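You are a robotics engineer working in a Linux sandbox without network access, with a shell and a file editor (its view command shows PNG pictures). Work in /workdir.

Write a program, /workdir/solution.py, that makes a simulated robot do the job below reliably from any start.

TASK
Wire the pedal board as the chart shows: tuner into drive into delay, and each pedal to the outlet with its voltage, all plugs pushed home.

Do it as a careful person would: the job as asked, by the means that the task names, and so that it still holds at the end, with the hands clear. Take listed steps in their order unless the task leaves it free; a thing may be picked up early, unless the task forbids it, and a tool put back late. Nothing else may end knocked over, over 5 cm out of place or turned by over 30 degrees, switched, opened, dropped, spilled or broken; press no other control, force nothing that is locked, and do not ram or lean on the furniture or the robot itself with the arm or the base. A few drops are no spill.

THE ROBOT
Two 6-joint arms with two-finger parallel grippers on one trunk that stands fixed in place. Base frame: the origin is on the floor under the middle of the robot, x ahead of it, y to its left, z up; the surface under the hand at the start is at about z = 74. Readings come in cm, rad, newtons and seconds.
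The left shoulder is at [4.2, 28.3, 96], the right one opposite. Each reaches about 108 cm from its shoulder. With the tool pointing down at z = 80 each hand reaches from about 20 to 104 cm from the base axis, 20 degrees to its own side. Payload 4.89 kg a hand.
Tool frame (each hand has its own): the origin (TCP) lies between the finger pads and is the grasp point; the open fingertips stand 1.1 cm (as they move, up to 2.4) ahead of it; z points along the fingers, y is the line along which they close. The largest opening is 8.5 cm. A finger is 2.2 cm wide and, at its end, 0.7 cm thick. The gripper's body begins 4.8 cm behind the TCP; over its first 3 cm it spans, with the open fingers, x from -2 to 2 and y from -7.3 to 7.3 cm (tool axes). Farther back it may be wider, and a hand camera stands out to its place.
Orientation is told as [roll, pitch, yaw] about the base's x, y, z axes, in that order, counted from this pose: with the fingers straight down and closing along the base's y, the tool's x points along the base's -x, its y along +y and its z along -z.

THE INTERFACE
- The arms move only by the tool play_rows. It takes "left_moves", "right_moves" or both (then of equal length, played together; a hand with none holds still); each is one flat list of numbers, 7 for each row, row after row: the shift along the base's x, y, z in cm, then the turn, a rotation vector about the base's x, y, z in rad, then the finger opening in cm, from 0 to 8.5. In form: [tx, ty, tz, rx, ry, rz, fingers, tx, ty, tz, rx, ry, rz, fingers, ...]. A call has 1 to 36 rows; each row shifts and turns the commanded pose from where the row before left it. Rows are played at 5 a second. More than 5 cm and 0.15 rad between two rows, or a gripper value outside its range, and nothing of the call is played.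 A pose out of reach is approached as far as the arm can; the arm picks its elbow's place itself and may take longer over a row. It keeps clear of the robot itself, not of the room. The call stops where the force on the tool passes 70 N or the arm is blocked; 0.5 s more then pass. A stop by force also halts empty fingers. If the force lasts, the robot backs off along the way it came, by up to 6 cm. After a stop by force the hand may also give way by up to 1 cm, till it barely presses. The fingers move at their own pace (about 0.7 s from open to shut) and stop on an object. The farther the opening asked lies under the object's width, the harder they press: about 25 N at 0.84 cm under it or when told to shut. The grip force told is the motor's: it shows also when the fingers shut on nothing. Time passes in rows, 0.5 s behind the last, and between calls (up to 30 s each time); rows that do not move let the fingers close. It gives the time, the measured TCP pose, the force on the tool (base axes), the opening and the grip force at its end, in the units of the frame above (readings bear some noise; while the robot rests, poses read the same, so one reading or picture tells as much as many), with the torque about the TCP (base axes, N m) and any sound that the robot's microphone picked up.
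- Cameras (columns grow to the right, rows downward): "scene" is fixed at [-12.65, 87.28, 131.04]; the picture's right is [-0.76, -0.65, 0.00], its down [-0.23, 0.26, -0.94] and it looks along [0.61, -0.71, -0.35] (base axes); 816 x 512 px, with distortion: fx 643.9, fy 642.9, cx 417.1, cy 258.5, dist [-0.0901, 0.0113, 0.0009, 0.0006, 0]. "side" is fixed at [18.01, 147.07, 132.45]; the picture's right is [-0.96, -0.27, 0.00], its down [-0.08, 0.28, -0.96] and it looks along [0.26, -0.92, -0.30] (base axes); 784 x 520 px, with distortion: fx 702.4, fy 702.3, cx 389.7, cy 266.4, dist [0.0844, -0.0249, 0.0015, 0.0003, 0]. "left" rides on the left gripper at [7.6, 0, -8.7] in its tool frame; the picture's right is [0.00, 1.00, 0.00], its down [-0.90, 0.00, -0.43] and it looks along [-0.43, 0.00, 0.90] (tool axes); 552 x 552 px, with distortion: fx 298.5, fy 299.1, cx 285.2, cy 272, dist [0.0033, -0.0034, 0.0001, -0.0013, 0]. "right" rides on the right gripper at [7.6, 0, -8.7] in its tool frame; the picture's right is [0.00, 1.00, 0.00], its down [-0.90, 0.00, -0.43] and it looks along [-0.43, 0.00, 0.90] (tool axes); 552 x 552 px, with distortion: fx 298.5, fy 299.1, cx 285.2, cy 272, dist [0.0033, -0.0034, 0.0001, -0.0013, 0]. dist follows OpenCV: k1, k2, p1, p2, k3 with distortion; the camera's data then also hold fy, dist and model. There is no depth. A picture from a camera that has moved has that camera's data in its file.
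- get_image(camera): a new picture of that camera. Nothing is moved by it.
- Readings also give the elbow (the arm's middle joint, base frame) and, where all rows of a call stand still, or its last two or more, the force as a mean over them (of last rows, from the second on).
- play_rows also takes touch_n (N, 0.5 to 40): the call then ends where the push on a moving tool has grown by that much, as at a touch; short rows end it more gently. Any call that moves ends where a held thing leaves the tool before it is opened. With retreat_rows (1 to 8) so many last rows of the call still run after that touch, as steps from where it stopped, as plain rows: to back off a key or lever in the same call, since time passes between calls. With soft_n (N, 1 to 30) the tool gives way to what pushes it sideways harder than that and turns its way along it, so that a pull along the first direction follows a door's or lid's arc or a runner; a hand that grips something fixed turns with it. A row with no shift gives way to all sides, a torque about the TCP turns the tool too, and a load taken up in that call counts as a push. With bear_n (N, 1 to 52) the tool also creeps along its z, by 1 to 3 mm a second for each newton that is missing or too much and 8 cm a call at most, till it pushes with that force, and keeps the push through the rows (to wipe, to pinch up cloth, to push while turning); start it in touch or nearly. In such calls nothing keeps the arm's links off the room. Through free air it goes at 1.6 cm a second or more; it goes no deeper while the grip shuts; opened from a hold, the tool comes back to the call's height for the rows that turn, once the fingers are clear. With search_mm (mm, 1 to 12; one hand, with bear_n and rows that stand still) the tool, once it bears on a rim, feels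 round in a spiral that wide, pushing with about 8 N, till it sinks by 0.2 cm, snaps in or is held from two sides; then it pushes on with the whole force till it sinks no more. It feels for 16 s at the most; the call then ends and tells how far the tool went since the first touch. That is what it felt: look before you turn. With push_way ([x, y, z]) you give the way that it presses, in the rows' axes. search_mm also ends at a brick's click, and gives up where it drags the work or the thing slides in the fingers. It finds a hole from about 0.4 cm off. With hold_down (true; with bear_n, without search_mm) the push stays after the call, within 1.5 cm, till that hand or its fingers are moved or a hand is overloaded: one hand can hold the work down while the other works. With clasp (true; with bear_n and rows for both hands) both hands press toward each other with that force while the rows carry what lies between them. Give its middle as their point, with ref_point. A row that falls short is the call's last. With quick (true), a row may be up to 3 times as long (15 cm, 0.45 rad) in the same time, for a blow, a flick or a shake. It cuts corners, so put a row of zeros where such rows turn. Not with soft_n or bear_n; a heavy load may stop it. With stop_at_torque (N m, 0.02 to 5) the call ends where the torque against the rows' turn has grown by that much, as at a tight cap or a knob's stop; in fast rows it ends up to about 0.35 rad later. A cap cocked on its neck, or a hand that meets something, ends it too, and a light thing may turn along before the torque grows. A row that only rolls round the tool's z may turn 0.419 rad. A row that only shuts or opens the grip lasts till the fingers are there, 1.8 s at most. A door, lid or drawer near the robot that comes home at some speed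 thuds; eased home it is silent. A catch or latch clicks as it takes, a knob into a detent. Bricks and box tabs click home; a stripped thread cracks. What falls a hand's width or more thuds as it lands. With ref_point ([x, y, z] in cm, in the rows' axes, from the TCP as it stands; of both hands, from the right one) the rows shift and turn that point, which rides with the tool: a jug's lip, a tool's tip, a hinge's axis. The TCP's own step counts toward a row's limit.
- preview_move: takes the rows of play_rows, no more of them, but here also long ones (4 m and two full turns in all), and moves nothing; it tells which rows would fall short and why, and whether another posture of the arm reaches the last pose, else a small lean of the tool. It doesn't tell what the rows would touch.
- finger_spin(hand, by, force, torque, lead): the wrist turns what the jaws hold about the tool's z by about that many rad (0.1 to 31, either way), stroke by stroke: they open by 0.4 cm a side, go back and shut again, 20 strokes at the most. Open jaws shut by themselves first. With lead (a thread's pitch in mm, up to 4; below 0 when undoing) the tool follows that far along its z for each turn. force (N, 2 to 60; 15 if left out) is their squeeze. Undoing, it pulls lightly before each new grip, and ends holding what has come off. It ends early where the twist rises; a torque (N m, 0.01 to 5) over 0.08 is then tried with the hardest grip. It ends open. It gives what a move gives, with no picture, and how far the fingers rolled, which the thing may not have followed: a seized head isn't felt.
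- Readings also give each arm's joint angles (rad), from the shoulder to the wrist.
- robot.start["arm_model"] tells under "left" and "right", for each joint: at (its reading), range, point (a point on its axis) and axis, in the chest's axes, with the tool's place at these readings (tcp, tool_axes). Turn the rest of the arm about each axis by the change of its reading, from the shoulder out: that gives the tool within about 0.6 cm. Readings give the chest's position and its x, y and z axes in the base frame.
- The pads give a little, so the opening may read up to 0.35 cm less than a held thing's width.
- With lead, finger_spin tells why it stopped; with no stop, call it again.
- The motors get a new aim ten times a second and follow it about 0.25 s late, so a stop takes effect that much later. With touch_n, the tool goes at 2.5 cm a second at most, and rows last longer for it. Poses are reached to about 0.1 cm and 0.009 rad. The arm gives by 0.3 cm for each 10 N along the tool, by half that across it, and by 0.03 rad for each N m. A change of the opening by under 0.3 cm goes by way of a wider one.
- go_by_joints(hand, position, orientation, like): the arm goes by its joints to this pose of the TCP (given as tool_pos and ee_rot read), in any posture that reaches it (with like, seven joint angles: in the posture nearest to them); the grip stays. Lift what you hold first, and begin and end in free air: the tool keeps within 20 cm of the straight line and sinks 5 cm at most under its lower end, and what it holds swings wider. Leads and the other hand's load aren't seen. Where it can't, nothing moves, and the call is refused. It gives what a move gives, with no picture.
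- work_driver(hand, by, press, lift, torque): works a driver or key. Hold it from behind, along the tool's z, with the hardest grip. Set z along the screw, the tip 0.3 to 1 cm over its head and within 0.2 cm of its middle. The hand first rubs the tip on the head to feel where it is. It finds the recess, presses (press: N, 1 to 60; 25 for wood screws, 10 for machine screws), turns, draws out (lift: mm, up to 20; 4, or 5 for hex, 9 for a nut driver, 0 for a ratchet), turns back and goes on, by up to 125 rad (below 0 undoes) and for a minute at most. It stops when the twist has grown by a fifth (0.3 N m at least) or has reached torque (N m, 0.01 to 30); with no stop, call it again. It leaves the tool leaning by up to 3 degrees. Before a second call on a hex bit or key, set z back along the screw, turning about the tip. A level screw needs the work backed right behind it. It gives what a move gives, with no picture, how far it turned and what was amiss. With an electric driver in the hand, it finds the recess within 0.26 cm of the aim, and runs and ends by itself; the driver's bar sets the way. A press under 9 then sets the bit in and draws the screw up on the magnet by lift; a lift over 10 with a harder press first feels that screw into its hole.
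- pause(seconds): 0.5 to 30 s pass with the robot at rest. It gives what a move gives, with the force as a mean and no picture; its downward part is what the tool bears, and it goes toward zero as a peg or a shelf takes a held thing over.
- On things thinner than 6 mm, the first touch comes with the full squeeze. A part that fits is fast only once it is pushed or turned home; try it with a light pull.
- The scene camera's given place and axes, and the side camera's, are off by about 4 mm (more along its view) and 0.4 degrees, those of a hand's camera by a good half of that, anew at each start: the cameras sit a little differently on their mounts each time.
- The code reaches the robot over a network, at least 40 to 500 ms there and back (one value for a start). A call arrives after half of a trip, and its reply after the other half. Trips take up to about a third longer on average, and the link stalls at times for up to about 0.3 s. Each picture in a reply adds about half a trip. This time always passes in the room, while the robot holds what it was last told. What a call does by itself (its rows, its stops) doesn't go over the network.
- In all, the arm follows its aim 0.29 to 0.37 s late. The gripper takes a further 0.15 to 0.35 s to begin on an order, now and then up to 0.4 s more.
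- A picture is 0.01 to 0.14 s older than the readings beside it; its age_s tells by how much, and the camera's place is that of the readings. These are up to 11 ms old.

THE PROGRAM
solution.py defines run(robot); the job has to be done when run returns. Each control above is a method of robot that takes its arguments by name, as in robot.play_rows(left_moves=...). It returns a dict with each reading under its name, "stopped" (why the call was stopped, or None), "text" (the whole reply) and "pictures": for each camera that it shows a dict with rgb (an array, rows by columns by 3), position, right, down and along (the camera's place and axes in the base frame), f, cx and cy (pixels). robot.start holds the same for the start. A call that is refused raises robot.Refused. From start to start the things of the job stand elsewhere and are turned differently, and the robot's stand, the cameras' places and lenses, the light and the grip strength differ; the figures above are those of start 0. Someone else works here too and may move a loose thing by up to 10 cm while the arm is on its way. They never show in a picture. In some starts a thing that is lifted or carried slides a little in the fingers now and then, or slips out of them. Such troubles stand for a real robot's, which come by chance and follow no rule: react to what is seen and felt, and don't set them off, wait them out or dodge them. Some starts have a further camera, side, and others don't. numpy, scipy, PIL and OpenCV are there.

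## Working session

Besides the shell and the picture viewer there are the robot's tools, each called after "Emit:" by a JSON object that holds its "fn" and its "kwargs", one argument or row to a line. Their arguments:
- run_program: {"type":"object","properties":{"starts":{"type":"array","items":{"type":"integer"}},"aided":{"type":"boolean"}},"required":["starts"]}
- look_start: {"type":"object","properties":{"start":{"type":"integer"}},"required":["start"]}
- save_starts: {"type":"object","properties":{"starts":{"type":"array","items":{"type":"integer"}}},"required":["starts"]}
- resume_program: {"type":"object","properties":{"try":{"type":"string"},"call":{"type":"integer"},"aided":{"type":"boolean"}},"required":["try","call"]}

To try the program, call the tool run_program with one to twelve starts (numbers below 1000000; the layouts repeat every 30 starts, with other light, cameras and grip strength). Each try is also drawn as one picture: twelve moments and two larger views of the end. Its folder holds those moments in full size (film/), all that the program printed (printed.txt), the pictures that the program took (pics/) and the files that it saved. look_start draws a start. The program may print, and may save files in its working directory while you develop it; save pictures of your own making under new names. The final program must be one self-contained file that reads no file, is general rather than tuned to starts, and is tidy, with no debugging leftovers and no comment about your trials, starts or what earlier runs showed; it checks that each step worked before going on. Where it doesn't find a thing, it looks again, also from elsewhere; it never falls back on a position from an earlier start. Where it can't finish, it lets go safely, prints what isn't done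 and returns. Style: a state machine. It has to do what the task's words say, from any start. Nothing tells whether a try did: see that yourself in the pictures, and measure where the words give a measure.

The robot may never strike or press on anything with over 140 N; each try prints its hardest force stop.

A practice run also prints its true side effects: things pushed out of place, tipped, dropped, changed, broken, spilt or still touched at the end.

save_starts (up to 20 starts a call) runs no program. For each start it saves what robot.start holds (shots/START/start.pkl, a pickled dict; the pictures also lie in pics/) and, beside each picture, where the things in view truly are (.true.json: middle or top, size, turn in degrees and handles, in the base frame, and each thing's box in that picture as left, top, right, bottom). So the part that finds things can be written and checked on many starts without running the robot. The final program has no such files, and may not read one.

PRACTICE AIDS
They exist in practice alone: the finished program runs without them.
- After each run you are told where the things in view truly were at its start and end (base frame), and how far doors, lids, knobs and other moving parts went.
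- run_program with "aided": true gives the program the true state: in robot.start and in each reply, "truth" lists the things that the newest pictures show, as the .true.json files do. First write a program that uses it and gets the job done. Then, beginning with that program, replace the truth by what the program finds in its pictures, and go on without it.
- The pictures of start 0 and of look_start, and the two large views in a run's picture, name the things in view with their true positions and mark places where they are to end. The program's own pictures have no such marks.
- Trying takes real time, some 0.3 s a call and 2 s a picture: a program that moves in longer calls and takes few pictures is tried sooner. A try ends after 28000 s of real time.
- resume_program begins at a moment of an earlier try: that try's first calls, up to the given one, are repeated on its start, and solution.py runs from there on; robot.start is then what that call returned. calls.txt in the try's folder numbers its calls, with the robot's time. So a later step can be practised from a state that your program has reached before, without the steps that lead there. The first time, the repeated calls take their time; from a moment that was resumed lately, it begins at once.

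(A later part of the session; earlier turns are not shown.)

```bash
cd /workdir && cat dev/parts/b_leads.py
```

```text
# ---------------------------------------------------------------------------------------------
# The leads
# ---------------------------------------------------------------------------------------------

@dataclass
class Plug:
    """A loose plug: the front of its body, and the way its tip points."""
    colour: str
    front: np.ndarray
    yaw: float
    score: float = 0.0

    @property
    def shape(self):
        return SHAPES[self.colour]

    def at(self, along):
        return self.front + along * heading(self.yaw)

    def grip(self, along=None):
        """Where the fingers take it, as a rule or at a given place: x, y and yaw."""
        return np.array([*self.at(self.shape.grip if along is None else along)[:2], self.yaw])

    def distance(self, points):
        """How far points lie from the plug's axis, between its tip and the start of its cable."""
        offset = np.asarray(points)[..., :2] - self.front[:2]
        along = offset @ heading(self.yaw)[:2]
        return np.hypot(along - np.clip(along, self.shape.tail - 1.0, self.shape.pin), offset @ leftward(self.yaw)[:2])

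    def towed(self, hold, moves):
        """Its grip after `moves` of a hold on its cable: if the cable is stiff, and if it trails."""
        lever = self.grip()[:2] - hold[:2]
        ends = hold[:2] + moves[:, :2]
        stiff = np.column_stack([laid_out(lever[None], moves + [*hold[:2], 0])[:, 0], moves[:, 2]])
        back = self.grip()[:2] - ends
        shortened = np.minimum(np.linalg.norm(lever) / np.maximum(np.linalg.norm(back, axis=1), 0.1), 1)
        trailing = np.column_stack([ends + shortened[:, None] * back,
                                    wrap(np.arctan2(back[:, 1], back[:, 0]) - np.arctan2(lever[1], lever[0]))])
        limp = np.clip((np.linalg.norm(lever) - self.shape.grip + self.shape.tail - 2) / 5, 0, 1)
        return [np.column_stack([grips[:, :2], wrap(self.yaw + grips[:, 2])])
                for grips in (stiff + share * limp * (trailing - stiff) for share in (0.4, 1.0))]


# How plugs look from above: the shade, its weight, and where along and across the plug it shows.
LOOKS = {
    BARREL: (("own", 0.6, patch((-2.65, -0.15), (0.0, 0.4))),
             ("coloured", 0.35, patch((-2.65, -0.15), (0.0, 0.4))),
             ("own", 0.25, patch((-0.35, -0.15), (0.0, 0.4))),
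             ("own", 0.2, patch((-4.8, -2.9), (0.0, 0.0))),
             ("own", -0.3, patch((-2.65, -0.15), (0.72, 0.92))),
             ("own", -0.35, patch((0.15, 1.35), (0.0, 0.4), 0.3)),
             ("own", -0.2, patch((-4.2, -3.0), (0.55, 0.55))),
             ("out of view", -0.8, patch((-3.5, 1.0), (0.0, 2.0), 0.7))),
    JACK: (("own", 0.45, patch((-4.1, -3.72), (0.0, 0.33), 0.12)),
           ("own", 0.3, patch((-6.4, -4.2), (0.0, 0.1))),
           ("own", -0.6, patch((-3.48, -2.9), (0.0, 0.33), 0.12)),
           ("own", -0.25, patch((-6.0, -4.7), (0.42, 0.62))),
           ("own", -0.2, patch((-4.3, -3.7), (0.65, 0.65))),
           ("black", -0.3, patch((-3.4, -0.4), (0.0, 0.2))),
           ("steel", 0.3, patch((0.3, 2.7), (0.0, 0.2))),
           ("steel", -0.3, patch((0.3, 2.7), (0.5, 0.7))),
           ("out of view", -0.6, patch((-3.6, -1.0), (0.0, 0.4), 0.4))),
}


def shades_of(rgb, ground):
    """How black, red, blue or steel grey pixels are, against the colour of the table around them."""
    red, _, blue = np.moveaxis((rgb + 4) / (ground + 4.0), -1, 0)
    cool = (blue - red) / (blue + red)
    shades = {"red": ramp(-cool, 0.1, 0.3) * ramp(red, 0.4, 0.6),
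              "blue": ramp(cool, 0.17, 0.33) * ramp(blue, 0.3, 0.5)}
    shades["coloured"] = cv2.dilate(np.maximum(shades["red"], shades["blue"]), np.ones((3, 3)))
    shades["black"] = ramp(1 - red + 1.5 * np.clip(cool, 0, 0.13), 0.33, 0.65) * (1 - shades["coloured"])
    shades["steel"] = ramp(cool, 0.01, 0.08) * (1 - np.maximum(shades["coloured"], shades["black"]))
    return shades


class Table:
    """A view laid flat on the table. `filled` gives the colour of the plug in each socket."""

    def __init__(self, view, board, filled, mistakes=()):
        self.view, self.board, self.filled = view, board, filled
        height = view.position[2] - board.table
        ahead, across = board.local(view.position)
        self.grid = Grid(board.place(0, across, 0.6), board.yaw,
                         (ahead - 0.8 * height, min(ahead + 1.2 * height, PLATE_DEPTH)), (-height, height),
                         height / 360)
        points = self.grid.points
        in_view = view.sees(points)
        self.seen = in_view.copy()
        for level in (0.0, 0.5 * PEDAL_HEIGHT, PEDAL_HEIGHT):
            self.seen &= board.distance(points + (view.position - points) * level / height) > 0
        for name, colour in filled.items():
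            shape = SHAPES[colour]
            ends = [self.apparent(board.socket(name) + along * heading(board.yaw)) for along in (0, shape.tail)]
            self.seen &= self.grid.drawn(ends, 1.3 * shape.radius + 0.15) == 0
        rgb = np.clip(view.sample(points), 0, 255)
        usual = np.percentile(rgb[self.seen], 70, axis=0)
        ground = cv2.medianBlur(np.uint8(np.where(self.seen[..., None], rgb, usual)),
                                int(2.5 / self.grid.step) * 2 + 1)
        self.shades = {name: shade * self.seen for name, shade in shades_of(rgb, ground).items()}
        self.shades["out of view"] = np.float32(~in_view)
        red = cv2.GaussianBlur(np.where(self.seen, rgb[..., 0], ground[..., 0]), (0, 0), 0.05 / self.grid.step) + 4
        disc = cv2.getStructuringElement(cv2.MORPH_ELLIPSE, (int(0.5 / self.grid.step) * 2 + 1,) * 2)
        self.shades["thin"] = ramp(1 - red / cv2.morphologyEx(red, cv2.MORPH_CLOSE, disc), 0.2, 0.45)
        self.loose = {colour: [plug for plug in self.plugs(colour)
                               if all(np.linalg.norm(plug.at(plug.shape.mark) - place) > 1.5 for place in mistakes)]
                      for colour in SHAPES}

    def apparent(self, point):
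        """Where on the grid a point above the table shows."""
        ray = point - self.view.position
        return self.view.position + ray * (self.grid.origin[2] - self.view.position[2]) / ray[2]

    def likeness(self, colour, poses):
        """How much the picture looks like a plug with its mark at each of `poses`."""
        shape = SHAPES[colour]
        return sum(weight * self.grid.read(self.shades[colour if shade == "own" else shade],
                                           laid_out(points - [shape.mark, 0], poses)).mean(axis=1)
                   for shade, weight, points in LOOKS[shape])

    def plugs(self, colour):
        """The loose plugs of one colour, likeliest first."""
        shape = SHAPES[colour]
        stride = int(round(0.25 / self.grid.step))
        thick = cv2.GaussianBlur(self.shades[colour], (0, 0), 0.5 * shape.mark_radius / self.grid.step)
        thick[self.grid.ahead < -TABLE_FRONT] = 0
        spots = self.grid.points[::stride, ::stride][thick[::stride, ::stride] > 0.6][:, :2]
        poses = lattice(np.arange(len(spots)), np.arange(-np.pi, np.pi, np.pi / 16))
        poses = np.column_stack([spots[poses[:, 0].astype(int)], poses[:, 1]])
        scores = self.likeness(colour, poses)
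        found = []
        while len(scores) and scores.max() > 0.45:
            plug = self.refined(colour, poses[np.argmax(scores)])
            apart = plug.distance(poses[:, :2]) > 0.7
            apart[np.argmax(scores)] = False
            poses, scores = poses[apart], scores[apart]
            if (plug.score > 0.58 and self.board.distance(plug.at(shape.pin - 0.4)) > 0
                    and all(other.distance(plug.at(shape.mark)) > 0.6 for other in found)):
                found.append(plug)
        return sorted(found, key=lambda plug: -plug.score)

    def refined(self, colour, pose):
        """The plug that fits best near a pose: the place of its mark (x, y), and its yaw."""
        for size in (0.12, 0.06, 0.03):
            poses = pose + lattice(*[np.arange(-2, 3)] * 3) * size * [1, 1, 0.5]
            scores = self.likeness(colour, poses)
            pose = poses[np.argmax(scores)]
        shape = SHAPES[colour]
        front = np.array([*pose[:2], self.board.table + shape.radius]) - shape.mark * heading(pose[2])
        return Plug(colour, front, wrap(pose[2]), float(scores.max()))

    def evidence(self, colour):
        """How much each place speaks for a cable of this colour running through it, maybe hidden."""
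        def blurred(image, size):
            return cv2.GaussianBlur(image, (0, 0), size / self.grid.step)

        own, other = self.shades[colour], self.shades["coloured" if colour == "black" else "black"]
        evidence = np.maximum(ramp(blurred(own, 0.07) - 0.5 * blurred(own, 0.6), 0.0, 0.6),
                              np.maximum(0.6 * other, 0.35 * ~self.seen))
        bare = ndimage.maximum_filter(evidence, int(0.35 / self.grid.step) * 2 + 1) < 0.2
        return np.float32(evidence - 1.5 * bare)

    def strands(self, colour, start, yaw, length):
        """Follow a cable from `start`, keeping the many likeliest paths: smooth ones, and some with kinks.

        Returns, for each step of the way, the paths' ends (x, y, yaw, bend), their scores and
        the indices of the paths that they continue.
        """
        evidence = self.evidence(colour)
        ends, scores, steps = np.array([[*start[:2], yaw, 0.0]]), np.zeros(1), []
        for _ in range(int(length / TRACE_STEP)):
            ways = np.vstack([lattice(np.arange(len(ends)), [0.0, -0.04, 0.04, -0.12, 0.12], [0.0]),
                              lattice(np.arange(min(len(ends), 250)), [0.0], [-1.2, -0.8, -0.4, 0.4, 0.8, 1.2])])
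            parents, change, kink = ways[:, 0].astype(int), ways[:, 1], ways[:, 2]
            bends = ends[parents, 3] + change
            yaws = ends[parents, 2] + bends + kink
            places = ends[parents, :2] + TRACE_STEP * np.column_stack([np.cos(yaws), np.sin(yaws)])
            scores = (scores[parents] + self.grid.read(evidence, places, 0.35)
                      - 12 * change ** 2 - 3 * bends ** 2 - 2.5 * (kink != 0) - 2 * np.abs(kink))
            order = np.argsort(-scores)
            cells = np.round(np.column_stack([places / 0.2, yaws / 0.1, bends / 0.08])).astype(np.int64)
            _, first = np.unique(cells[order] @ [1 << 36, 1 << 24, 1 << 12, 1], return_index=True)
            keep = order[np.sort(first)[:1500]]
            ends, scores = np.column_stack([places, yaws, bends])[keep], scores[keep]
            steps.append((ends, scores, parents[keep]))
        return steps

    @staticmethod
    def strand(steps, index):
        """The points of the path that ends at `index` of the last of `steps`."""
        points = []
        for ends, _, parents in reversed(steps):
            points.append(ends[index, :3])
            index = parents[index]
        return np.array(points[::-1])

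    def cable(self, plug, length):
        """The first stretch of a loose plug's cable, as rows of x, y and yaw."""
        return self.strand(self.strands(plug.colour, plug.at(plug.shape.tail), plug.yaw + np.pi, length), 0)

    def links(self, plug, others):
        """For each of `others`, how well the cable of `plug` runs into it at full length, and that path."""
        shape = plug.shape
        steps = self.strands(plug.colour, plug.at(shape.tail), plug.yaw + np.pi, shape.cable + 6)
        links = [(0.0, None)] * len(others)
        for count, (ends, scores, _) in enumerate(steps, 1):
            for index, other in enumerate(others):
                arrived = ((np.linalg.norm(ends[:, :2] - other.at(shape.tail)[:2], axis=1) < 0.45)
                           & (np.abs(wrap(ends[:, 2] - other.yaw)) < 0.5))
                fits = arrived * (scores / count - 0.003 * (count * TRACE_STEP - shape.cable) ** 2)
                if fits.max() > links[index][0]:
                    links[index] = (fits.max(), self.strand(steps[:count], np.argmax(fits)))
        return links

    def pairings(self, ends):
        """All ways to pair the ends of leads, each with how well it fits; the best first."""
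        if len(ends) < 2:
            return [(0.0, ())]
        fits = np.array([[fit for fit, _ in self.links(end, ends)] for end in ends])
        scores = np.minimum([end.score for end in ends], 0.9)
        worth = np.maximum(fits, fits.T) - 0.5 + 0.5 * (scores[:, None] + scores - 1.8)

        def ways(left):
            if len(left) < 2:
                yield 0.0, ()
                return
            yield from ways(left[1:])
            for other in left[1:]:
                if worth[left[0], other] > 0:
                    for total, pairs in ways([index for index in left[1:] if index != other]):
                        yield total + worth[left[0], other], ((left[0], other), *pairs)

        return sorted(ways(list(range(len(ends)))), reverse=True)

    def far_end(self, plug):
        """Where the other plug of a lead must lie, by following the cable; with that cable, seen from there."""
        shape = plug.shape
        cable = backwards(self.cable(plug, shape.cable))
        yaw = wrap(cable[0, 2] + np.pi)
        front = np.array([*cable[0, :2], self.board.table + shape.radius]) - shape.tail * heading(yaw)
        return Plug(plug.colour, front, yaw), cable

    def seated(self, socket):
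        """The plug in a socket, placed so that its cable starts where it shows on the grid."""
        colour = self.filled[socket]
        back = SHAPES[colour].tail * heading(self.board.yaw)
        return Plug(colour, self.apparent(self.board.socket(socket) + back) - back, self.board.yaw, 1.0)

    def partner(self, socket, spare):
        """The loose plug of the lead that is in `socket`, its cable, and how sure that is.

        `spare` is the number of unused leads of that colour. A plug that doesn't show has no score.
        """
        seated = self.seated(socket)
        colour, shape = seated.colour, seated.shape
        ends = [seated, *self.loose[colour][:7]]
        pairings = self.pairings(ends)
        totals = {}
        for total, pairs in pairings:
            totals.setdefault(dict(pairs).get(0), total)
        (best, total), *rest = totals.items()
        if best is not None:
            (fit, path), (fit_back, path_back) = self.links(ends[best], [seated]) + self.links(seated, [ends[best]])
            sure = (total - rest[0][1]) / 0.12 + (not spare and ends[best].score > 0.8)
            return ends[best], path if fit > fit_back else backwards(path_back), max(sure, 0.2)
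        pairs = pairings[0][1]
        lone = [end for index, end in enumerate(ends)
                if index and index not in sum(pairs, ()) and end.score > (0.8 if shape is BARREL else 0.6)
                and np.linalg.norm(end.at(shape.tail) - seated.at(shape.tail)) < shape.cable]
        if lone and (not spare or len(lone) == 1 and len(pairs) >= spare):
            return lone[0], self.cable(lone[0], shape.cable), 1.0
        plug, cable = self.far_end(seated)
        return plug, cable, 0.1 * np.clip(self.grid.read(self.evidence(colour), cable).mean(), 0, 1)

    def leads(self, colour):
        """The loose leads of one colour as pairs of plugs, the left one first; one of them may not show."""
        plugs = self.loose[colour][:8]
        pairs = self.pairings(plugs)[0][1] if colour == "black" else [(0, 1)][:len(plugs) // 2]
        leads = [[plugs[index] for index in pair] for pair in pairs]
        leads += [[plug, self.far_end(plug)[0]] for index, plug in enumerate(plugs)
                  if plug.score > 0.75 and index not in sum(pairs, ())]
        return [sorted(lead, key=lambda plug: -self.board.local(plug.front)[1]) for lead in leads]

    def centred(self, colour, cable):
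        """A cable known from another view, moved sideways to where this one shows it."""
        offsets = np.arange(-0.8, 0.81, 0.05)
        places = laid_out(lattice([0.0], offsets), cable)
        shade = self.grid.read(cv2.GaussianBlur(self.shades[colour], (0, 0), 0.12 / self.grid.step), places)
        best = np.argmax(shade - 0.2 * np.abs(offsets), axis=1)
        return np.column_stack([places[np.arange(len(cable)), best], cable[:, 2]])

    def room(self, plug, cable, partner=None, thin=True):
        """How far each place is from anything but this plug, this stretch of its cable and its `partner`.

        Without `thin`, the thin black cables count only where they rise to their plugs.
        """
        shape, drawn = plug.shape, self.grid.drawn
        ends = [plug, partner] if partner else [plug]
        own = drawn([plug.at(shape.tail)[:2], *cable[:, :2]], shape.cable_radius + 0.4) > 0
        for end in ends:
            own |= drawn([end.at(shape.tail + 0.6), end.at(-0.3)], shape.radius + 0.3) > 0
            own |= drawn([end.front, end.at(shape.pin - 0.2)], shape.pin_radius + 0.35) > 0
        things = (self.shades["thin"] > 0.5) & ~own & thin
        for colour in ("red", "blue"):
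            things |= (self.shades[colour] > 0.5) & ~(own & (colour == plug.colour))
        _, labels, stats, _ = cv2.connectedComponentsWithStats(np.uint8(things))
        things &= stats[labels, cv2.CC_STAT_AREA] * self.grid.step ** 2 > 0.15
        for other in sum(self.loose.values(), []):
            if other.score > 0.75 and all(end.distance(other.at(other.shape.mark)) > 0.6 for end in ends):
                things |= drawn([other.at(0.5 - other.shape.body), other.at(-0.5)], other.shape.radius) > 0
                things |= drawn([other.at(other.shape.tail - 2.5 * (not thin)), other.at(other.shape.pin - 0.2)],
                                other.shape.pin_radius) > 0
        return cv2.distanceTransform(np.uint8(self.seen & ~things), cv2.DIST_L2, 3) * self.grid.step

    def clearance(self, room, poses, opening, shape=None):
        """The room around fingers at `poses`, and around a plug between them; below 0, the overlap."""
        places = [patch((-FINGER_HALF_WIDTH, FINGER_HALF_WIDTH), (0.0, opening / 2 + FINGER_THICKNESS), 0.25)]
        if shape:
            places += [patch((-shape.body - 0.2, 0.0), (0.0, shape.radius + 0.45), 0.3) - [shape.grip, 0],
                       patch((0.0, shape.pin + 0.3), (0.0, shape.pin_radius + 0.5), 0.3) - [shape.grip, 0]]
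        rooms = self.grid.read(room, laid_out(np.vstack(places), poses))
        return np.where(self.hand_fits(poses), rooms.min(axis=1) - 2 * np.mean(rooms < 0.05, axis=1), -5.0)

    def hand_fits(self, poses):
        """Whether the wider parts of a hand at table height keep off the pedals and seated plugs."""
        fits = self.board.distance(laid_out(patch((-1.3, 1.3), (0.0, 4.0), 0.7), poses)).min(axis=1) > 0
        ahead, across = self.board.local(laid_out(patch((-1.3, 1.3), (0.0, 2.6), 0.5), poses))
        for name, colour in self.filled.items():
            shape = SHAPES[colour]
            fits &= ~((ahead > shape.tail) & (np.abs(across - SOCKETS[name]) < shape.radius)).any(axis=1)
        return fits

    def hold(self, colour, cable, room):
        """The first good place (x, y, yaw) along a cable for the fingers to pinch it, or None."""
        holds = np.column_stack([cable[:, :2], wrap(cable[:, 2] + np.pi)])
        holds[:, 2] = np.where(np.abs(holds[:, 2]) < 1.8, holds[:, 2], wrap(holds[:, 2] + np.pi))
        clearance = self.clearance(room, holds, CABLE_OPENING)
        usable = (clearance > -0.2) & (self.grid.read(ndimage.maximum_filter(self.shades[colour], 3), holds) > 0.5)
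        merit = np.minimum(clearance, 0.4) + 3 * np.minimum(clearance, 0) - 0.02 * np.arange(len(holds))
        return holds[usable][np.argmax(merit[usable])] if usable.any() else None

    def can_grip(self, plug):
        return abs(plug.yaw) < WRIST_TURN and self.hand_fits(plug.grip()[None])[0]

    def is_free(self, plug):
        """Whether a plug can be gripped and lifted with nothing else in the fingers."""
        room = self.room(plug, self.cable(plug, 5))
        return self.can_grip(plug) and self.clearance(room, plug.grip()[None], plug.shape.opening, plug.shape)[0] > 0.05

    def pinch(self, plug):
        """Where along a jack, on its body or pin, fingers that stay over the thin cables have room; or None."""
        shape, cable = plug.shape, self.cable(plug, 5)
        places = np.concatenate([np.arange(-2.5, 0.2, 0.2), np.arange(1.5, 2.6, 0.2)])
        high, low = (np.array([self.clearance(room, plug.grip(along)[None], shape.width(along) + PLAY)[0]
                               for along in places])
                     for room in (self.room(plug, cable, thin=False), self.room(plug, cable)))
        merit = np.minimum(high, 0.4) + 0.7 * np.clip(low, -0.3, 0.1) - 0.03 * np.abs(places - shape.grip)
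        best = np.argmax(merit)
        return places[best] if high[best] > 0 and abs(plug.yaw) < WRIST_TURN else None
```

```bash
cd /workdir && cat dev/parts/a_base.py
```

```text
"""Wire the pedal board: tuner -> drive -> delay, and each pedal to the outlet with its voltage.

The hand cameras find the board and the leads, and follow each cable from plug to plug. A plug is
gripped from above, carried to its socket and pushed until it snaps home; one that lies hemmed in is
first moved to a free place. A power lead is lifted out from among the other cables and laid over
them before it is plugged in. Lengths are in cm, angles in rad, forces in N.
"""
from collections import Counter
from dataclasses import dataclass

import cv2
import numpy as np
from scipy import ndimage, optimize, spatial
from scipy.spatial.transform import Rotation

HANDS = ("left", "right")
SIDE = {"left": 1.0, "right": -1.0}
UP = np.array([0.0, 0.0, 1.0])

# The board: where each socket lies along the row, to the left of the row's middle.
SOCKETS = {
    "tuner in": 21.9, "tuner 9V": 18.9, "tuner out": 15.9,
    "drive in": 9.7, "drive 18V": 6.7, "drive out": 3.7,
    "supply 9V": -3.1, "supply 12V": -6.1, "supply 18V": -9.1,
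    "delay in": -15.9, "delay 12V": -18.9, "delay out": -21.9,
}
SOCKET_HEIGHT = 3.4
PEDAL_HEIGHT = 5.4
PLATE_HALF_WIDTH, PLATE_DEPTH = 26.3, 13.5
TABLE_FRONT = 30.0        # from the sockets to the table's near edge
TABLE_GUESS = 74.0        # the height of the table, until it is measured

# The chart: the colour of each lead and the sockets it joins, left one first.
CHART = (
    ("red", "tuner out", "drive in"),
    ("blue", "drive out", "delay in"),
    ("black", "drive 18V", "supply 18V"),
    ("black", "supply 12V", "delay 12V"),
    ("black", "tuner 9V", "supply 9V"),
)

# The hand.
OPEN, CABLE_OPENING = 8.5, 1.2
PLAY = 0.75               # how much wider than a plug the fingers come down on it
FINGER_LENGTH = 2.36      # nearly shut fingertips, ahead of the TCP
FINGER_HALF_WIDTH = 1.1
FINGER_THICKNESS = 0.7
STIFFNESS = 28.0          # N for each cm that the arm is held back
WRIST_TURN = 2.4          # the largest yaw at which a hand is used
WRIST_HEIGHT = 24.2       # first wrist joint over the TCP, fingers down
ARM_LENGTH, WRIST_REACH, WRIST_OFFSET = 81.0, 10.0, 13.4      # the arm's links, for judging its reach


@dataclass(frozen=True)
class Shape:
    """A kind of plug. Places along it count from the front of its body towards its tip."""
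    pin: float
    pin_radius: float
    body: float
    radius: float
    boot: float
    boot_radius: float
    cable: float            # the length of its lead's cable
    cable_radius: float
    grip: float             # where the fingers take it
    mark: float             # the middle of its thickest coloured part
    mark_radius: float
    entry_force: float      # more than this means that its tip has missed the hole

    @property
    def tail(self):
        return -self.body - self.boot

    @property
    def opening(self):
        return 2 * self.radius + PLAY

    def width(self, along):
        """How thick it is between fingers that take it at this place."""
        return 2 * (self.pin_radius if along > FINGER_HALF_WIDTH else self.radius)


JACK = Shape(pin=3.0, pin_radius=0.32, body=3.6, radius=0.69, boot=1.0, boot_radius=0.48,
             cable=34.5, cable_radius=0.21, grip=-1.9, mark=-3.95, mark_radius=0.4, entry_force=5.0)
BARREL = Shape(pin=0.95, pin_radius=0.275, body=2.8, radius=0.55, boot=1.05, boot_radius=0.37,
               cable=36.0, cable_radius=0.15, grip=-1.6, mark=-1.4, mark_radius=0.55, entry_force=8.5)
SHAPES = {"red": JACK, "blue": JACK, "black": BARREL}
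TRACE_STEP = 0.5          # between the points of a traced cable


# ---------------------------------------------------------------------------------------------
# Geometry
# ---------------------------------------------------------------------------------------------

def heading(yaw):
    return np.array([np.cos(yaw), np.sin(yaw), 0.0])


def leftward(yaw):
    return np.array([-np.sin(yaw), np.cos(yaw), 0.0])


def wrap(angle):
    return (angle + np.pi) % (2 * np.pi) - np.pi


def turn(yaw, pitch=0.0):
    return Rotation.from_euler("xyz", [0.0, pitch, yaw])


def other_hand(hand):
    return HANDS[1 - HANDS.index(hand)]


def lattice(*spans):
    """All combinations of the values in `spans`, one in each row."""
    return np.stack(np.meshgrid(*spans, indexing="ij"), axis=-1).reshape(-1, len(spans))


def ramp(values, low, high):
    return np.clip((values - low) / (high - low), 0, 1).astype(np.float32)


def patch(along, across, step=0.2):
    """Points (along, across) that fill two ranges; `across` is mirrored to both sides."""
    alongs, acrosses = (np.linspace(*span, int(np.ptp(span) / step + 1.5)) for span in (along, across))
    return np.array([(a, b) for a in alongs for b in np.unique([acrosses, -acrosses])])


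def laid_out(points, poses):
    """The places (x, y) of `points` (along, across) for each of `poses` (x, y, yaw)."""
    cos, sin = np.cos(poses[:, 2:]), np.sin(poses[:, 2:])
    return np.stack([poses[:, :1] + cos * points[:, 0] - sin * points[:, 1],
                     poses[:, 1:2] + sin * points[:, 0] + cos * points[:, 1]], axis=-1)


def backwards(cable):
    return cable[::-1] + [0.0, 0.0, np.pi]


def nearest(line, pose):
    """The index of the point of a line that is nearest to a pose."""
    return np.argmin(np.linalg.norm(line[:, :2] - pose[:2], axis=1))


def peak_offset(three):
    """Where the parabola through three values peaks, counted from the middle one."""
    return 0.5 * (three[0] - three[2]) / min(three[0] - 2 * three[1] + three[2], -1e-9)


# ---------------------------------------------------------------------------------------------
# Cameras
# ---------------------------------------------------------------------------------------------

class View:
    """A hand camera's picture and pose. Its `mount` is the camera's offset from the TCP and a
    small turn of its axes, both in the camera's own frame."""

    OPEN_GRIPPER = np.array([[0, 402], [78, 380], [142, 306], [202, 306], [204, 368], [165, 445],
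                             [195, 458], [375, 458], [405, 445], [366, 368], [368, 306],
                             [428, 306], [492, 380], [552, 402], [552, 552], [0, 552]]) / 552.0

    def __init__(self, picture, tool, mount):
        self.picture, self.tool = picture, tool
        self.rgb = np.ascontiguousarray(picture["rgb"])
        u, _, vt = np.linalg.svd([picture["right"], picture["down"], picture["along"]])
        self.position = tool + mount[:3] @ (u @ vt)
        self.axes = Rotation.from_rotvec(np.array(mount[3:])).as_matrix() @ u @ vt

    @staticmethod
    def given_mount(picture, tool):
        axes = np.array([picture["right"], picture["down"], picture["along"]])
        return np.concatenate([axes @ (picture["position"] - tool), np.zeros(3)])

    def remounted(self, mount):
        return View(self.picture, self.tool, mount)

    def project(self, points):
        local = (np.asarray(points, float) - self.position) @ self.axes.T
        depth = np.maximum(local[..., 2], 1e-3)
        x, y = np.clip(local[..., 0] / depth, -2, 2), np.clip(local[..., 1] / depth, -2, 2)
        k1, k2, p1, p2, k3 = self.picture.get("dist", (0.0,) * 5)
        r2 = x * x + y * y
        radial = 1 + r2 * (k1 + r2 * (k2 + r2 * k3))
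        xd = x * radial + 2 * p1 * x * y + p2 * (r2 + 2 * x * x)
        yd = y * radial + p1 * (r2 + 2 * y * y) + 2 * p2 * x * y
        f = self.picture["f"]
        return np.stack([f * xd + self.picture["cx"],
                         self.picture.get("fy", f) * yd + self.picture["cy"]], axis=-1)

    def sample(self, points, image=None, order=cv2.INTER_CUBIC):
        """The picture's values at a 2-D array of points in the room."""
        pixels = self.project(points).astype(np.float32)
        image = self.rgb if image is None else image
        return cv2.remap(image, pixels[..., 0], pixels[..., 1], order).astype(np.float32)

    def sees(self, points):
        """Which of a 2-D array of points are in the picture and clear of the open gripper."""
        rows, columns = self.rgb.shape[:2]
        mask = np.zeros((rows, columns), np.uint8)
        mask[3:-3, 3:-3] = 1
        cv2.fillPoly(mask, [np.int32(self.OPEN_GRIPPER * [columns, rows])], 0)
        return self.sample(points, mask, cv2.INTER_NEAREST) > 0


class Grid:
    """A level grid of points: rows run along `yaw`, columns to the left of it."""

    def __init__(self, origin, yaw, ahead, across, step):
        self.origin, self.yaw, self.step = np.asarray(origin, float), yaw, step
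        self.ahead = np.arange(ahead[0], ahead[1] + step / 2, step)
        self.across = np.arange(across[0], across[1] + step / 2, step)
        self.points = (self.origin + self.ahead[:, None, None] * heading(yaw)
                       + self.across[None, :, None] * leftward(yaw))

    def cells(self, points):
        """The column and row on this grid of any points of the room."""
        offset = np.asarray(points)[..., :2] - self.origin[:2]
        return np.stack([offset @ leftward(self.yaw)[:2] - self.across[0],
                         offset @ heading(self.yaw)[:2] - self.ahead[0]], axis=-1) / self.step

    def read(self, image, points, outside=0.0):
        """The values of an image on this grid at any points of the room."""
        cells = self.cells(points)
        values = ndimage.map_coordinates(image, cells.reshape(-1, 2).T[::-1], order=1, cval=outside,
                                         output=np.float32)
        return values.reshape(cells.shape[:-1])

    def drawn(self, line, radius):
        """An image on this grid that is 1 within `radius` of a line of points, else 0."""
        image = np.zeros(self.points.shape[:2], np.uint8)
        cv2.polylines(image, [np.int32(np.round(self.cells(line)))], False, 1, max(1, round(2 * radius / self.step)))
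        return np.float32(image)


# ---------------------------------------------------------------------------------------------
# The board
# ---------------------------------------------------------------------------------------------

@dataclass
class Board:
    """The middle of the row of sockets, and the way in which plugs go in."""
    middle: np.ndarray
    yaw: float

    @property
    def table(self):
        return self.middle[2] - SOCKET_HEIGHT

    def socket(self, name):
        return self.middle + SOCKETS[name] * leftward(self.yaw)

    def place(self, ahead, across, height):
        return (self.middle + ahead * heading(self.yaw) + across * leftward(self.yaw)
                + (height - SOCKET_HEIGHT) * UP)

    def local(self, points):
        """How far points lie ahead of the sockets' face and to the left of its middle."""
        offset = np.asarray(points)[..., :2] - self.middle[:2]
        return offset @ heading(self.yaw)[:2], offset @ leftward(self.yaw)[:2]

    def distance(self, points):
        """How far points lie from the board, seen from above."""
        ahead, across = self.local(points)
        return np.hypot(np.maximum(np.maximum(-0.6 - ahead, ahead - PLATE_DEPTH), 0),
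                        np.maximum(np.abs(across) - PLATE_HALF_WIDTH, 0))


def spot_board(views):
    """A rough board from the tops of the purple drive and the green delay, or None."""
    grid = Grid([0, 0, TABLE_GUESS + PEDAL_HEIGHT], 0.0, (35, 115), (-60, 60), 0.25)
    found = {}
    for name in ("drive 18V", "delay 12V"):
        mask = np.zeros(grid.points.shape[:2], bool)
        for view in views:
            red, green, blue = np.moveaxis(view.sample(grid.points), -1, 0) + 10
            if name == "delay 12V":
                coloured = (green > 1.2 * red) & (green > 1.2 * blue)
            else:
                coloured = (red > 1.2 * green) & (blue > 1.1 * green)
            mask |= coloured & view.sees(grid.points)
        cover = cv2.blur(mask.astype(np.float32), (int(9 / grid.step), int(13 / grid.step)))
        found[name] = np.roll(cover, -int(round(SOCKETS[name] / grid.step)), axis=1)
    both = np.sqrt(np.maximum(found["drive 18V"] * found["delay 12V"], 0))
    row, column = np.unravel_index(np.argmax(both), both.shape)
    if both[row, column] < 0.25:
        return None
    return Board(grid.points[row, column] - [4.5, 0, PEDAL_HEIGHT - SOCKET_HEIGHT], 0.0)


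def hole_pattern(radius):
    """How bright an empty socket is at a distance from its middle: a dark hole in a bright ring."""
    return np.clip((radius - 0.33) / 0.1, -1, 1).astype(np.float32)


def match_sockets(view, board):
    """The board, moved to where its row of sockets fits the picture at about its scale, or None."""
    grid = Grid(board.middle, board.yaw, (-9, 9), (-28, 28), 0.06)
    grey = cv2.cvtColor(view.rgb, cv2.COLOR_RGB2GRAY)
    probes = lattice([0.1, 0.22, 0.41, 0.46], np.arange(10) * np.pi / 5)
    greys = np.array([view.sample(grid.points + r * (np.cos(a) * leftward(board.yaw) + np.sin(a) * UP), grey)
                      for r, a in probes])
    pattern = hole_pattern(probes[:, 0]) - hole_pattern(probes[:, 0]).mean()
    likeness = np.tensordot(pattern / pattern.std(), greys, 1) / len(probes) / (greys.std(axis=0) + 1)
    holes = ramp(likeness, 0.55, 0.85) * view.sees(grid.points)
    holes = cv2.GaussianBlur(cv2.dilate(holes, np.ones((7, 7))), (0, 0), 1.5)
    shifts = Grid(board.middle, board.yaw, (-5, 5), (-4.5, 4.5), 0.1).points
    best = (0.0, None)
    for yaw, scale in lattice(board.yaw + np.linspace(-0.16, 0.16, 17), np.linspace(0.92, 1.08, 9)):
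        score = sum(grid.read(holes, view.position + scale * (shifts + across * leftward(yaw) - view.position))
                    for across in SOCKETS.values())
        index = np.unravel_index(np.argmax(score), score.shape)
        if score[index] > best[0]:
            best = (score[index], Board(shifts[index], yaw))
    return best[1] if best[0] > 5.5 else None


def find_hole(view, board, name, reach):
    """The pixel of an empty socket's middle, looked for within `reach` of its place, or None."""
    step, half = 0.025, 21
    span = np.arange(-reach - half * step, reach + (half + 0.5) * step, step)
    middle, side = board.socket(name), leftward(board.yaw)
    points = middle + span[:, None, None] * UP + span[None, :, None] * side
    ray = middle - view.position
    if ray @ heading(board.yaw) < 0.42 * np.linalg.norm(ray):
        return None
    radius = np.hypot(*np.mgrid[-half:half + 1, -half:half + 1]) * step
    score = cv2.matchTemplate(view.sample(points).mean(axis=2), hole_pattern(radius), cv2.TM_CCOEFF_NORMED,
                              mask=(radius < 0.5).astype(np.float32))
    score = np.nan_to_num(score, nan=0.0, posinf=0.0, neginf=0.0)
    row, column = np.unravel_index(np.argmax(score), score.shape)
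    if (score[row, column] < 0.9 or not 0 < min(row, column) <= max(row, column) < len(score) - 1
            or not view.sees(points[row:row + 2 * half, column:column + 2 * half]).all()):
        return None
    height = span[row + half] + step * peak_offset(score[row - 1:row + 2, column])
    across = span[column + half] + step * peak_offset(score[row, column - 1:column + 2])
    return view.project(middle + height * UP + across * side)


def calibrate(shots, board, mounts):
    """Fit the board and both cameras' mounts to the holes in `shots`, pairs of hand and view.

    Returns the board, the mounts and, for each hand, in how many of its views the fit holds.
    """
    def unpack(values):
        return Board(values[:3], values[3]), {"left": values[4:10], "right": values[10:16]}

    def misses(values):
        trial, trial_mounts = unpack(values)
        return [view.remounted(trial_mounts[hand]).project([trial.socket(name) for name in holes])
                - np.array(list(holes.values())) for hand, view, holes in sightings]

    def residuals(values):
        return np.concatenate([miss.ravel() / 0.3 for miss in misses(values)] + [(values - guess) / spread])

    guess = np.concatenate([board.middle[:2], [TABLE_GUESS + SOCKET_HEIGHT, board.yaw],
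                            mounts["left"], mounts["right"]])
    spread = np.concatenate([[2.0, 2.0, 0.5, 0.1], np.tile([0.3] * 3 + [0.004] * 3, 2)])
    values = guess
    for reach in (1.3, 0.9, 0.6, 0.35):
        board, mounts = unpack(values)
        sightings = []
        for hand, view in shots:
            holes = {name: find_hole(view.remounted(mounts[hand]), board, name, reach) for name in SOCKETS}
            holes = {name: pixel for name, pixel in holes.items() if pixel is not None}
            if holes:
                sightings.append((hand, view, holes))
        values = optimize.least_squares(residuals, values, loss="soft_l1", x_scale=spread).x
    good = dict.fromkeys(HANDS, 0)
    for (hand, _, _), miss in zip(sightings, misses(values)):
        good[hand] += int(np.sum(np.linalg.norm(miss, axis=1) < 0.8) >= 2)
    return *unpack(values), good
```

```bash
cd /workdir && cat dev/parts/c_arms.py; cat dev/x_dev.py; cat dev/x_sab.py; cat dev/tr.sh; cat dev/judge.py; cat /tmp/ed.py | head -20; cat dev/lib.py
```

```text
# ---------------------------------------------------------------------------------------------
# The arms
# ---------------------------------------------------------------------------------------------

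@dataclass
class Pose:
    position: np.ndarray
    yaw: float = 0.0
    pitch: float = 0.0

    def shifted(self, shift):
        return Pose(self.position + shift, self.yaw, self.pitch)

    def at_height(self, z):
        return self.shifted((z - self.position[2]) * UP)


class Arms:
    """Moves the hands through poses, and keeps track of what they were last told."""

    def __init__(self, robot):
        self.robot, self.reading = robot, robot.start
        self.mounts = {hand: View.given_mount(robot.start["pictures"][hand], self.position(hand))
                       for hand in HANDS}
        self.openings = {hand: min(self.width(hand), OPEN) for hand in HANDS}
        self.aims = {hand: self.pose(hand) for hand in HANDS}
        self.told_turns = {hand: self.rotation(hand) for hand in HANDS}
        self.astray = set()                     # hands that were stopped short of their aim
        self.snapped = self.popped = False      # the sounds of a plug going home and coming out
        chest = np.array(robot.start["chest position"])
        axes = np.array(robot.start["chest axes"])
        self.bases = {hand: chest + robot.start["arm_model"][hand]["point"][0] @ axes for hand in HANDS}

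    def position(self, hand):
        return np.array(self.reading[hand + "_tool_pos"], float)

    def rotation(self, hand):
        return Rotation.from_euler("xyz", self.reading[hand + "_ee_rot"])

    def pose(self, hand):
        _, pitch, yaw = self.reading[hand + "_ee_rot"]
        return Pose(self.position(hand), yaw, pitch)

    def width(self, hand):
        return self.reading[hand + "_gripper_width"]

    def force(self, hand):
        return np.array(self.reading.get(hand + "_mean force", self.reading[hand + "_force"]), float)

    def slack(self, hand, pose):
        """How much farther than `pose` the arm could stretch; below 0 it is out of reach."""
        tool = turn(pose.yaw, pose.pitch).apply(UP)
        wrist = pose.position + (WRIST_HEIGHT - WRIST_REACH) * tool - self.bases[hand]
        radial = np.sqrt(max(wrist[0] ** 2 + wrist[1] ** 2 - WRIST_OFFSET ** 2, 1.0))
        return ARM_LENGTH - np.hypot(radial - WRIST_REACH, wrist[2] + WRIST_REACH)

    def look(self, hand):
        reply = self.listen(self.robot.get_image(camera=hand))
        return View(reply["pictures"][hand], self.position(hand), self.mounts[hand])

    def listen(self, reply):
        self.snapped |= "snap" in str(reply.get("heard"))
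        self.popped |= "pop" in str(reply.get("heard"))
        return reply

    def move(self, paths, openings=None, step=4.5, rest=0, **options):
        """Take each hand in `paths` through its list of poses. True unless the move was stopped."""
        self.openings.update(openings or {})
        tracks = {hand: self.track(self.aims[hand], path, step) for hand, path in paths.items()}
        count = max(len(track) for track in tracks.values()) + rest
        tracks = {hand: track + track[-1:] * (count - len(track)) for hand, track in tracks.items()}
        for first in range(0, count, 36):
            parts = {hand: track[first:first + 36] for hand, track in tracks.items()}
            rows = {hand + "_moves": self.rows(hand, part) for hand, part in parts.items()}
            self.reading = self.listen(self.robot.play_rows(**rows, **options))
            stopped = self.reading["stopped"] is not None
            for hand, part in parts.items():
                self.take_note(hand, part[-1], stopped)
            if stopped:
                return False
        return True

    def grip(self, hand, opening):
        self.move({hand: [self.aims[hand]]}, {hand: opening})
        return self.width(hand)

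    @staticmethod
    def track(start, path, step):
        """Poses along a path, one for each row."""
        track = []
        for goal in path:
            shift, yaw, pitch = goal.position - start.position, goal.yaw - start.yaw, goal.pitch - start.pitch
            count = int(max(1, np.ceil(np.linalg.norm(shift) / step), np.ceil(np.hypot(yaw, pitch) / 0.13)))
            track += [Pose(start.position + part * shift, start.yaw + part * yaw, start.pitch + part * pitch)
                      for part in np.arange(1, count + 1) / count]
            start = goal
        return track

    def rows(self, hand, track):
        """The flat list of shifts, turns and openings that takes a hand along a track."""
        rows, position, rotation = [], self.aims[hand].position, self.told_turns[hand]
        for pose in track:
            twist = (turn(pose.yaw, pose.pitch) * rotation.inv()).as_rotvec()
            twist *= min(1.0, 0.149 / max(np.linalg.norm(twist), 1e-9))
            rows += [*(pose.position - position), *twist, self.openings[hand]]
            position, rotation = pose.position, Rotation.from_rotvec(twist) * rotation
        return [float(value) for value in rows]

    def take_note(self, hand, goal, stopped):
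        """Update the commanded pose: it is the goal, unless the hand shows that it is not."""
        miss = self.position(hand) - goal.position
        free = np.linalg.norm(self.force(hand)) < 2.5
        if stopped or (free and (hand in self.astray or np.linalg.norm(miss) > 0.5)):
            self.astray = self.astray | {hand} if stopped else self.astray - {hand}
            pose = self.pose(hand)
            if abs(pose.yaw - goal.yaw) > np.pi and abs(pose.yaw) > 2.5:
                pose.yaw = goal.yaw + wrap(pose.yaw - goal.yaw)
            self.aims[hand], self.told_turns[hand] = pose, self.rotation(hand)
            return
        self.aims[hand], self.told_turns[hand] = goal, turn(goal.yaw, goal.pitch)
        if free:
            self.aims[hand] = goal.shifted(0.25 * miss)
            twist = (self.rotation(hand) * self.told_turns[hand].inv()).as_rotvec()
            self.told_turns[hand] = Rotation.from_rotvec(0.25 * twist) * self.told_turns[hand]


# ---- development wrapper ----
class Spy:
    def __init__(s,r): s.r=r; s.start=r.start; s.log=[]; s.Refused=r.Refused; s.state=''; s.t=0; s.out=open('trace.txt','w')
    def play_rows(s,**k):
        o=s.r.play_rows(**k); s.t=o['time_s']; s.log.append(dict({a:b for a,b in o.items() if a!='pictures'},state=s.state,args=k))
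        hs=[h for h in HANDS if h+'_moves' in k]
        s.out.write(f"   {len(s.log)} "+' | '.join(f"{h[0]} {o[h+'_tool_pos']} {o[h+'_ee_rot'][2]:.2f} F{o.get(h+'_mean force',o[h+'_force'])} w{o[h+'_gripper_width']}" for h in hs)+f" {o.get('heard','')} {o['stopped'] or ''}\n"); s.out.flush()
        return o
    def get_image(s,**k):
        o=s.r.get_image(**k); s.n=getattr(s,'n',0)+1; c=k['camera']; pic=dict(o['pictures'][c]); pic['png']=cv2.imencode('.png',pic.pop('rgb'))[1]
        s.log.append(dict(o,pictures={c:pic},camera=c,state=s.state)); s.out.write(f"   {len(s.log)} pic {c} #{s.n} {o.get('heard','')}\n"); return o
def run(robot):
    import pickle,traceback
    robot=Spy(robot)
    if 'before' in globals(): before(robot)
    W=Wiring(robot); seq=[]
    if "sabotage" in globals(): sabotage(W,robot)
    def spied(name):
        f=getattr(W,name)
        def g():
            robot.state=name; c=W.choice
            info=f"{c.socket} {c.plug.colour} {np.round(c.plug.front[:2],1)} yaw {c.plug.yaw:.2f} sc {c.plug.score:.2f} sure {c.sure:.1f}" if c and name not in('choose','check','finish','unplug') else ''
            if name=='carry' and c.partner and c.plug.colour=='black': info+=f' land {np.round(c.partner.front[:2],1)}'
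            if name=='insert': info+=f" seat {W.slip:.2f} drop {W.drop:.2f}"
            robot.out.write(f"{name} t={robot.t} {info}\n"); seq.append(name); return f()
        g.__name__=name; setattr(W,name,g)
    for n in 'find_board find_sockets measure_sockets choose inspect pluck tow grasp lay_out put_back unplug carry insert release verify press regrip set_down check finish'.split(): spied(n)
    if 'after' in globals(): after(W,robot)
    import builtins; P=builtins.print
    globals()['print']=lambda *a: (robot.out.write('## '+' '.join(map(str,a))+'\n'), None if str(a[0]).endswith(': home') else P(*a))
    try: W.run()
    except Exception: P(traceback.format_exc()[-900:])
    finally:
        P(robot.t,dict(Counter(n for n in seq if n in('pluck','uncover','tow','lay_out','put_back','unplug','verify','press','regrip','set_down'))))
        pickle.dump(robot.log,open('log.pkl','wb'))
        if W.board: pickle.dump((W.board.middle,W.board.yaw,W.arms.mounts),open('cal.pkl','wb'))
        robot.out.close()
def sabotage(W,robot):
    rng=np.random.default_rng(int(abs(robot.start['right_tool_pos'][0])*100))
    names=[n for l in CHART for n in l[1:]]
    plan={n:rng.random()<(0.8 if i<4 else 0.5) for i,n in enumerate(names)}; A=W.arms; con=W.convey
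    def convey(path):
        s=W.choice.socket
        if robot.state=='carry' and plan.get(s):
            plan[s]=False; me=W.choice.plug
            c=[p for p in W.choice.table.loose['black'] if p.score>0.8 and 2<np.linalg.norm(p.front-me.front)<22 and abs(p.yaw)<1.5]
            opts=[]
            for p in c:
                for _ in range(6):
                    g=np.array([*(p.at(rng.uniform(-6,-0.5))+rng.choice([-1,1])*rng.uniform(0.3,1.6)*leftward(p.yaw))[:2],p.yaw+rng.normal(0,0.2)])
                    if W.board.local(g)[0]<-6.5 and W.strain(g[None],LEASH)[0]==0 and A.slack(W.hand,W.over(g,CARRY_HEIGHT))>1 and (W.seated() or not W.choice.partner or np.linalg.norm(W.choice.partner.front[:2]-g[:2])<30): opts.append(g)
            if opts:
                g=opts[rng.integers(len(opts))]; robot.out.write(f'## SAB drop {s} {np.round(g,1)}\n')
                con([path[0],W.over(g,CARRY_HEIGHT),W.over(g,FINGER_LENGTH+rng.uniform(1.3,4))]); A.grip(W.hand,2.4)
                A.move({W.hand:[W.over(g,CARRY_HEIGHT)]}); A.grip(W.hand,0); return False
        return con(path)
    W.convey=convey
#!/bin/bash
# compact trace: states with picture numbers
awk '/^   /{ if($2=="pic") printf " %s", $4; else if($0~/stopped/) printf " STOP"; if($0~/snap/) printf " snap"; else if ($0~/thud|click|crack/) printf " SOUND"; next} /^carry.*land/{printf " | carry%s",substr($0,index($0," land")); next} /^(carry|release|grasp|lay_out|pluck|regrip|set_down|put_back)/{printf " | %s",$1; next} /^(insert)/{printf " | insert%s",substr($0,index($0," seat")); next} /^(uncover|tow)/{printf " | %s",$1; next} /^inspect/{$2="";printf " | %s",$0; next} /^choose/{printf "\n%s",$0; next} {printf " | %s",$0}END{print ""}' /workdir/runs/$1/trace.txt | sed 's/seat \[0. 0. 0.\] //'
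# paste-free judge is not possible (truth is only in the tool's reply); this lists remedies and sounds for each run
import sys,glob,re
for p in sorted(glob.glob(f'/workdir/runs/{sys.argv[1]}_*')):
    t=open(p+'/trace.txt').read(); st=re.findall(r'^([a-z_]+) t=',t,re.M)
    print(p.split('/')[-1],{k:st.count(k) for k in('pluck','uncover','tow','put_back','unplug','regrip','set_down','press') if k in st},'left tool',t.count('left the tool'),'thud',t.count('thud'),'pop',t.count(' pop'))
import re
def sub(path,old,new):
    s=open(path).read(); assert s.count(old)==1,(s.count(old),old); open(path,'w').write(s.replace(old,new))
J='/workdir/dev/parts/d_job.py'; S='/workdir/dev/parts/b_seat.py'
s=open(S).read(); a=s.index('def find_held'); b=s.index('def find_gap')
open(S,'w').write(s[:a]+'''def find_slip(view, front, yaw, shape):
    """How far a held plug sits ahead of its expected place, and by how much its two ends differ in that."""
    shifts = [find_edge(view, front, yaw, edge, (-1.5, 1.5))[0] for edge in outline(shape)]
    return np.mean(shifts), np.ptp(shifts)


'''+s[b:])
sub(J,'''SNAG_FORCE = 7.0          # a pull that ends a move with a plug in the fingers
# Laying a hanging power lead down: the hand's distance from the other plug's place, its height and its pitch.
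LAYING = ((-4, 51, -0.8), (-4, 43, -0.8), (10, 38, -0.6), (22, 28, -0.4), (34.5, CARRY_HEIGHT, 0.0))
''','''SNAG_FORCE = 7.0          # a pull that ends a move with a plug in the fingers
HOLDING_FORCE = 4.5       # a pull that a socket withstands once its plug is well in
SLIP = 0.35               # a plug that sits farther off its place in the fingers is gripped anew
AIM_OFFSETS = (0.0, 0.0, 0.25, -0.25)       # how much higher the tip is aimed with each new grip
# Laying a hanging power lead down: the hand's distance from the other plug's place, its height and its pitch.
import sys,glob,os,pickle,numpy as np,cv2
sys.path.insert(0,'/workdir/dev')
from mont import mont
src=''.join(open(f).read() for f in sorted(glob.glob('/workdir/dev/parts/[a-w]_*.py')))
open('/tmp/S.py','w').write(src); sys.path.insert(0,'/tmp')
from S import *
def tplugs(truth):
    out=[];lead=None;k=-1
    for t in truth:
        if 'lead' in t['name']: lead=t;k+=1
        elif 'plug' in t['name']:
            col='black' if 'power' in t['name'] else (lead['name'].split()[0] if lead else '?')
            if col not in SHAPES or (col=='black')!=('power' in t['name']): col='red' if 'jack' in t['name'] else 'black'
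            c=np.array(t['centre']); yaw=np.radians(t['yaw']+90); sh=SHAPES[col]; half=(sh.pin-sh.tail)/2
            if lead and 'corners' in lead:
                ends=np.array(lead['corners'])[[0,-1]]
                d=lambda y: np.min(np.linalg.norm(ends[:,:2]-(c-half*heading(y))[:2],axis=1))
                if d(yaw+np.pi)<d(yaw): yaw=wrap(yaw+np.pi)
            out.append(dict(lead=k,col=col,c=c,front=c+(half-sh.pin)*heading(yaw),yaw=wrap(yaw),tilt=t['tilt']))
    return out
def logviews(run):
    """list of dict(n,hand,view,reading,truth)"""
    L=pickle.load(open(f'/workdir/runs/{run}/log.pkl','rb')); out=[];last=None;m={}
    for i,e in enumerate(L):
        if 'camera' not in e: last=e; continue
        h=e['camera']; p=e['pictures'][h]; tool=np.array(last[h+'_tool_pos'])
        m.setdefault(h,View.given_mount(p,tool))
        out.append(dict(n=i+1,hand=h,view=View(p,tool,m[h]),reading=last,truth=e.get('truth')))
    return out,m
def calibrated(run):
    f=f'/tmp/cal_{run}.pkl'
    V,m=logviews(run)
    if os.path.exists(f): mid,yaw,m2=pickle.load(open(f,'rb')); b=Board(mid,yaw)
    else:
        b=spot_board([v['view'] for v in V[:2]]); b=match_sockets(V[2]['view'],b)
        b,m2,good=calibrate([(v['hand'],v['view']) for v in V[2:10]],b,m)
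        pickle.dump((b.middle,b.yaw,m2),open(f,'wb'))
    for v in V: v['view']=v['view'].remounted(m2[v['hand']])
    return V,b
def runviews(run):
    """calibrated views of a dev-build run: list of dict(n (call no.), k (picture no.), hand, view, state), board"""
    L=pickle.load(open(f'/workdir/runs/{run}/log.pkl','rb')); mid,yaw,m=pickle.load(open(f'/workdir/runs/{run}/cal.pkl','rb'))
    out=[];last=None
    for i,e in enumerate(L):
        if 'camera' not in e: last=e; continue
        h=e['camera']; p=dict(e['pictures'][h]); p['rgb']=cv2.imdecode(p['png'],1)
        out.append(dict(n=i+1,k=len(out)+1,hand=h,view=View(p,np.array(last[h+'_tool_pos']),m[h]),state=e['state'],reading=last))
    return out,Board(mid,yaw)
def sheet(imgs,cols,path,scale=1.0):
    imgs=[cv2.resize(np.ascontiguousarray(i),None,fx=scale,fy=scale,interpolation=cv2.INTER_AREA) for i in imgs]
    h=max(i.shape[0] for i in imgs); w=max(i.shape[1] for i in imgs); rows=-(-len(imgs)//cols)
    S=np.zeros((rows*h,cols*w,3),np.uint8)
    for k,i in enumerate(imgs): S[k//cols*h:k//cols*h+i.shape[0],k%cols*w:k%cols*w+i.shape[1]]=i
    cv2.imwrite(path,S[...,::-1])
```

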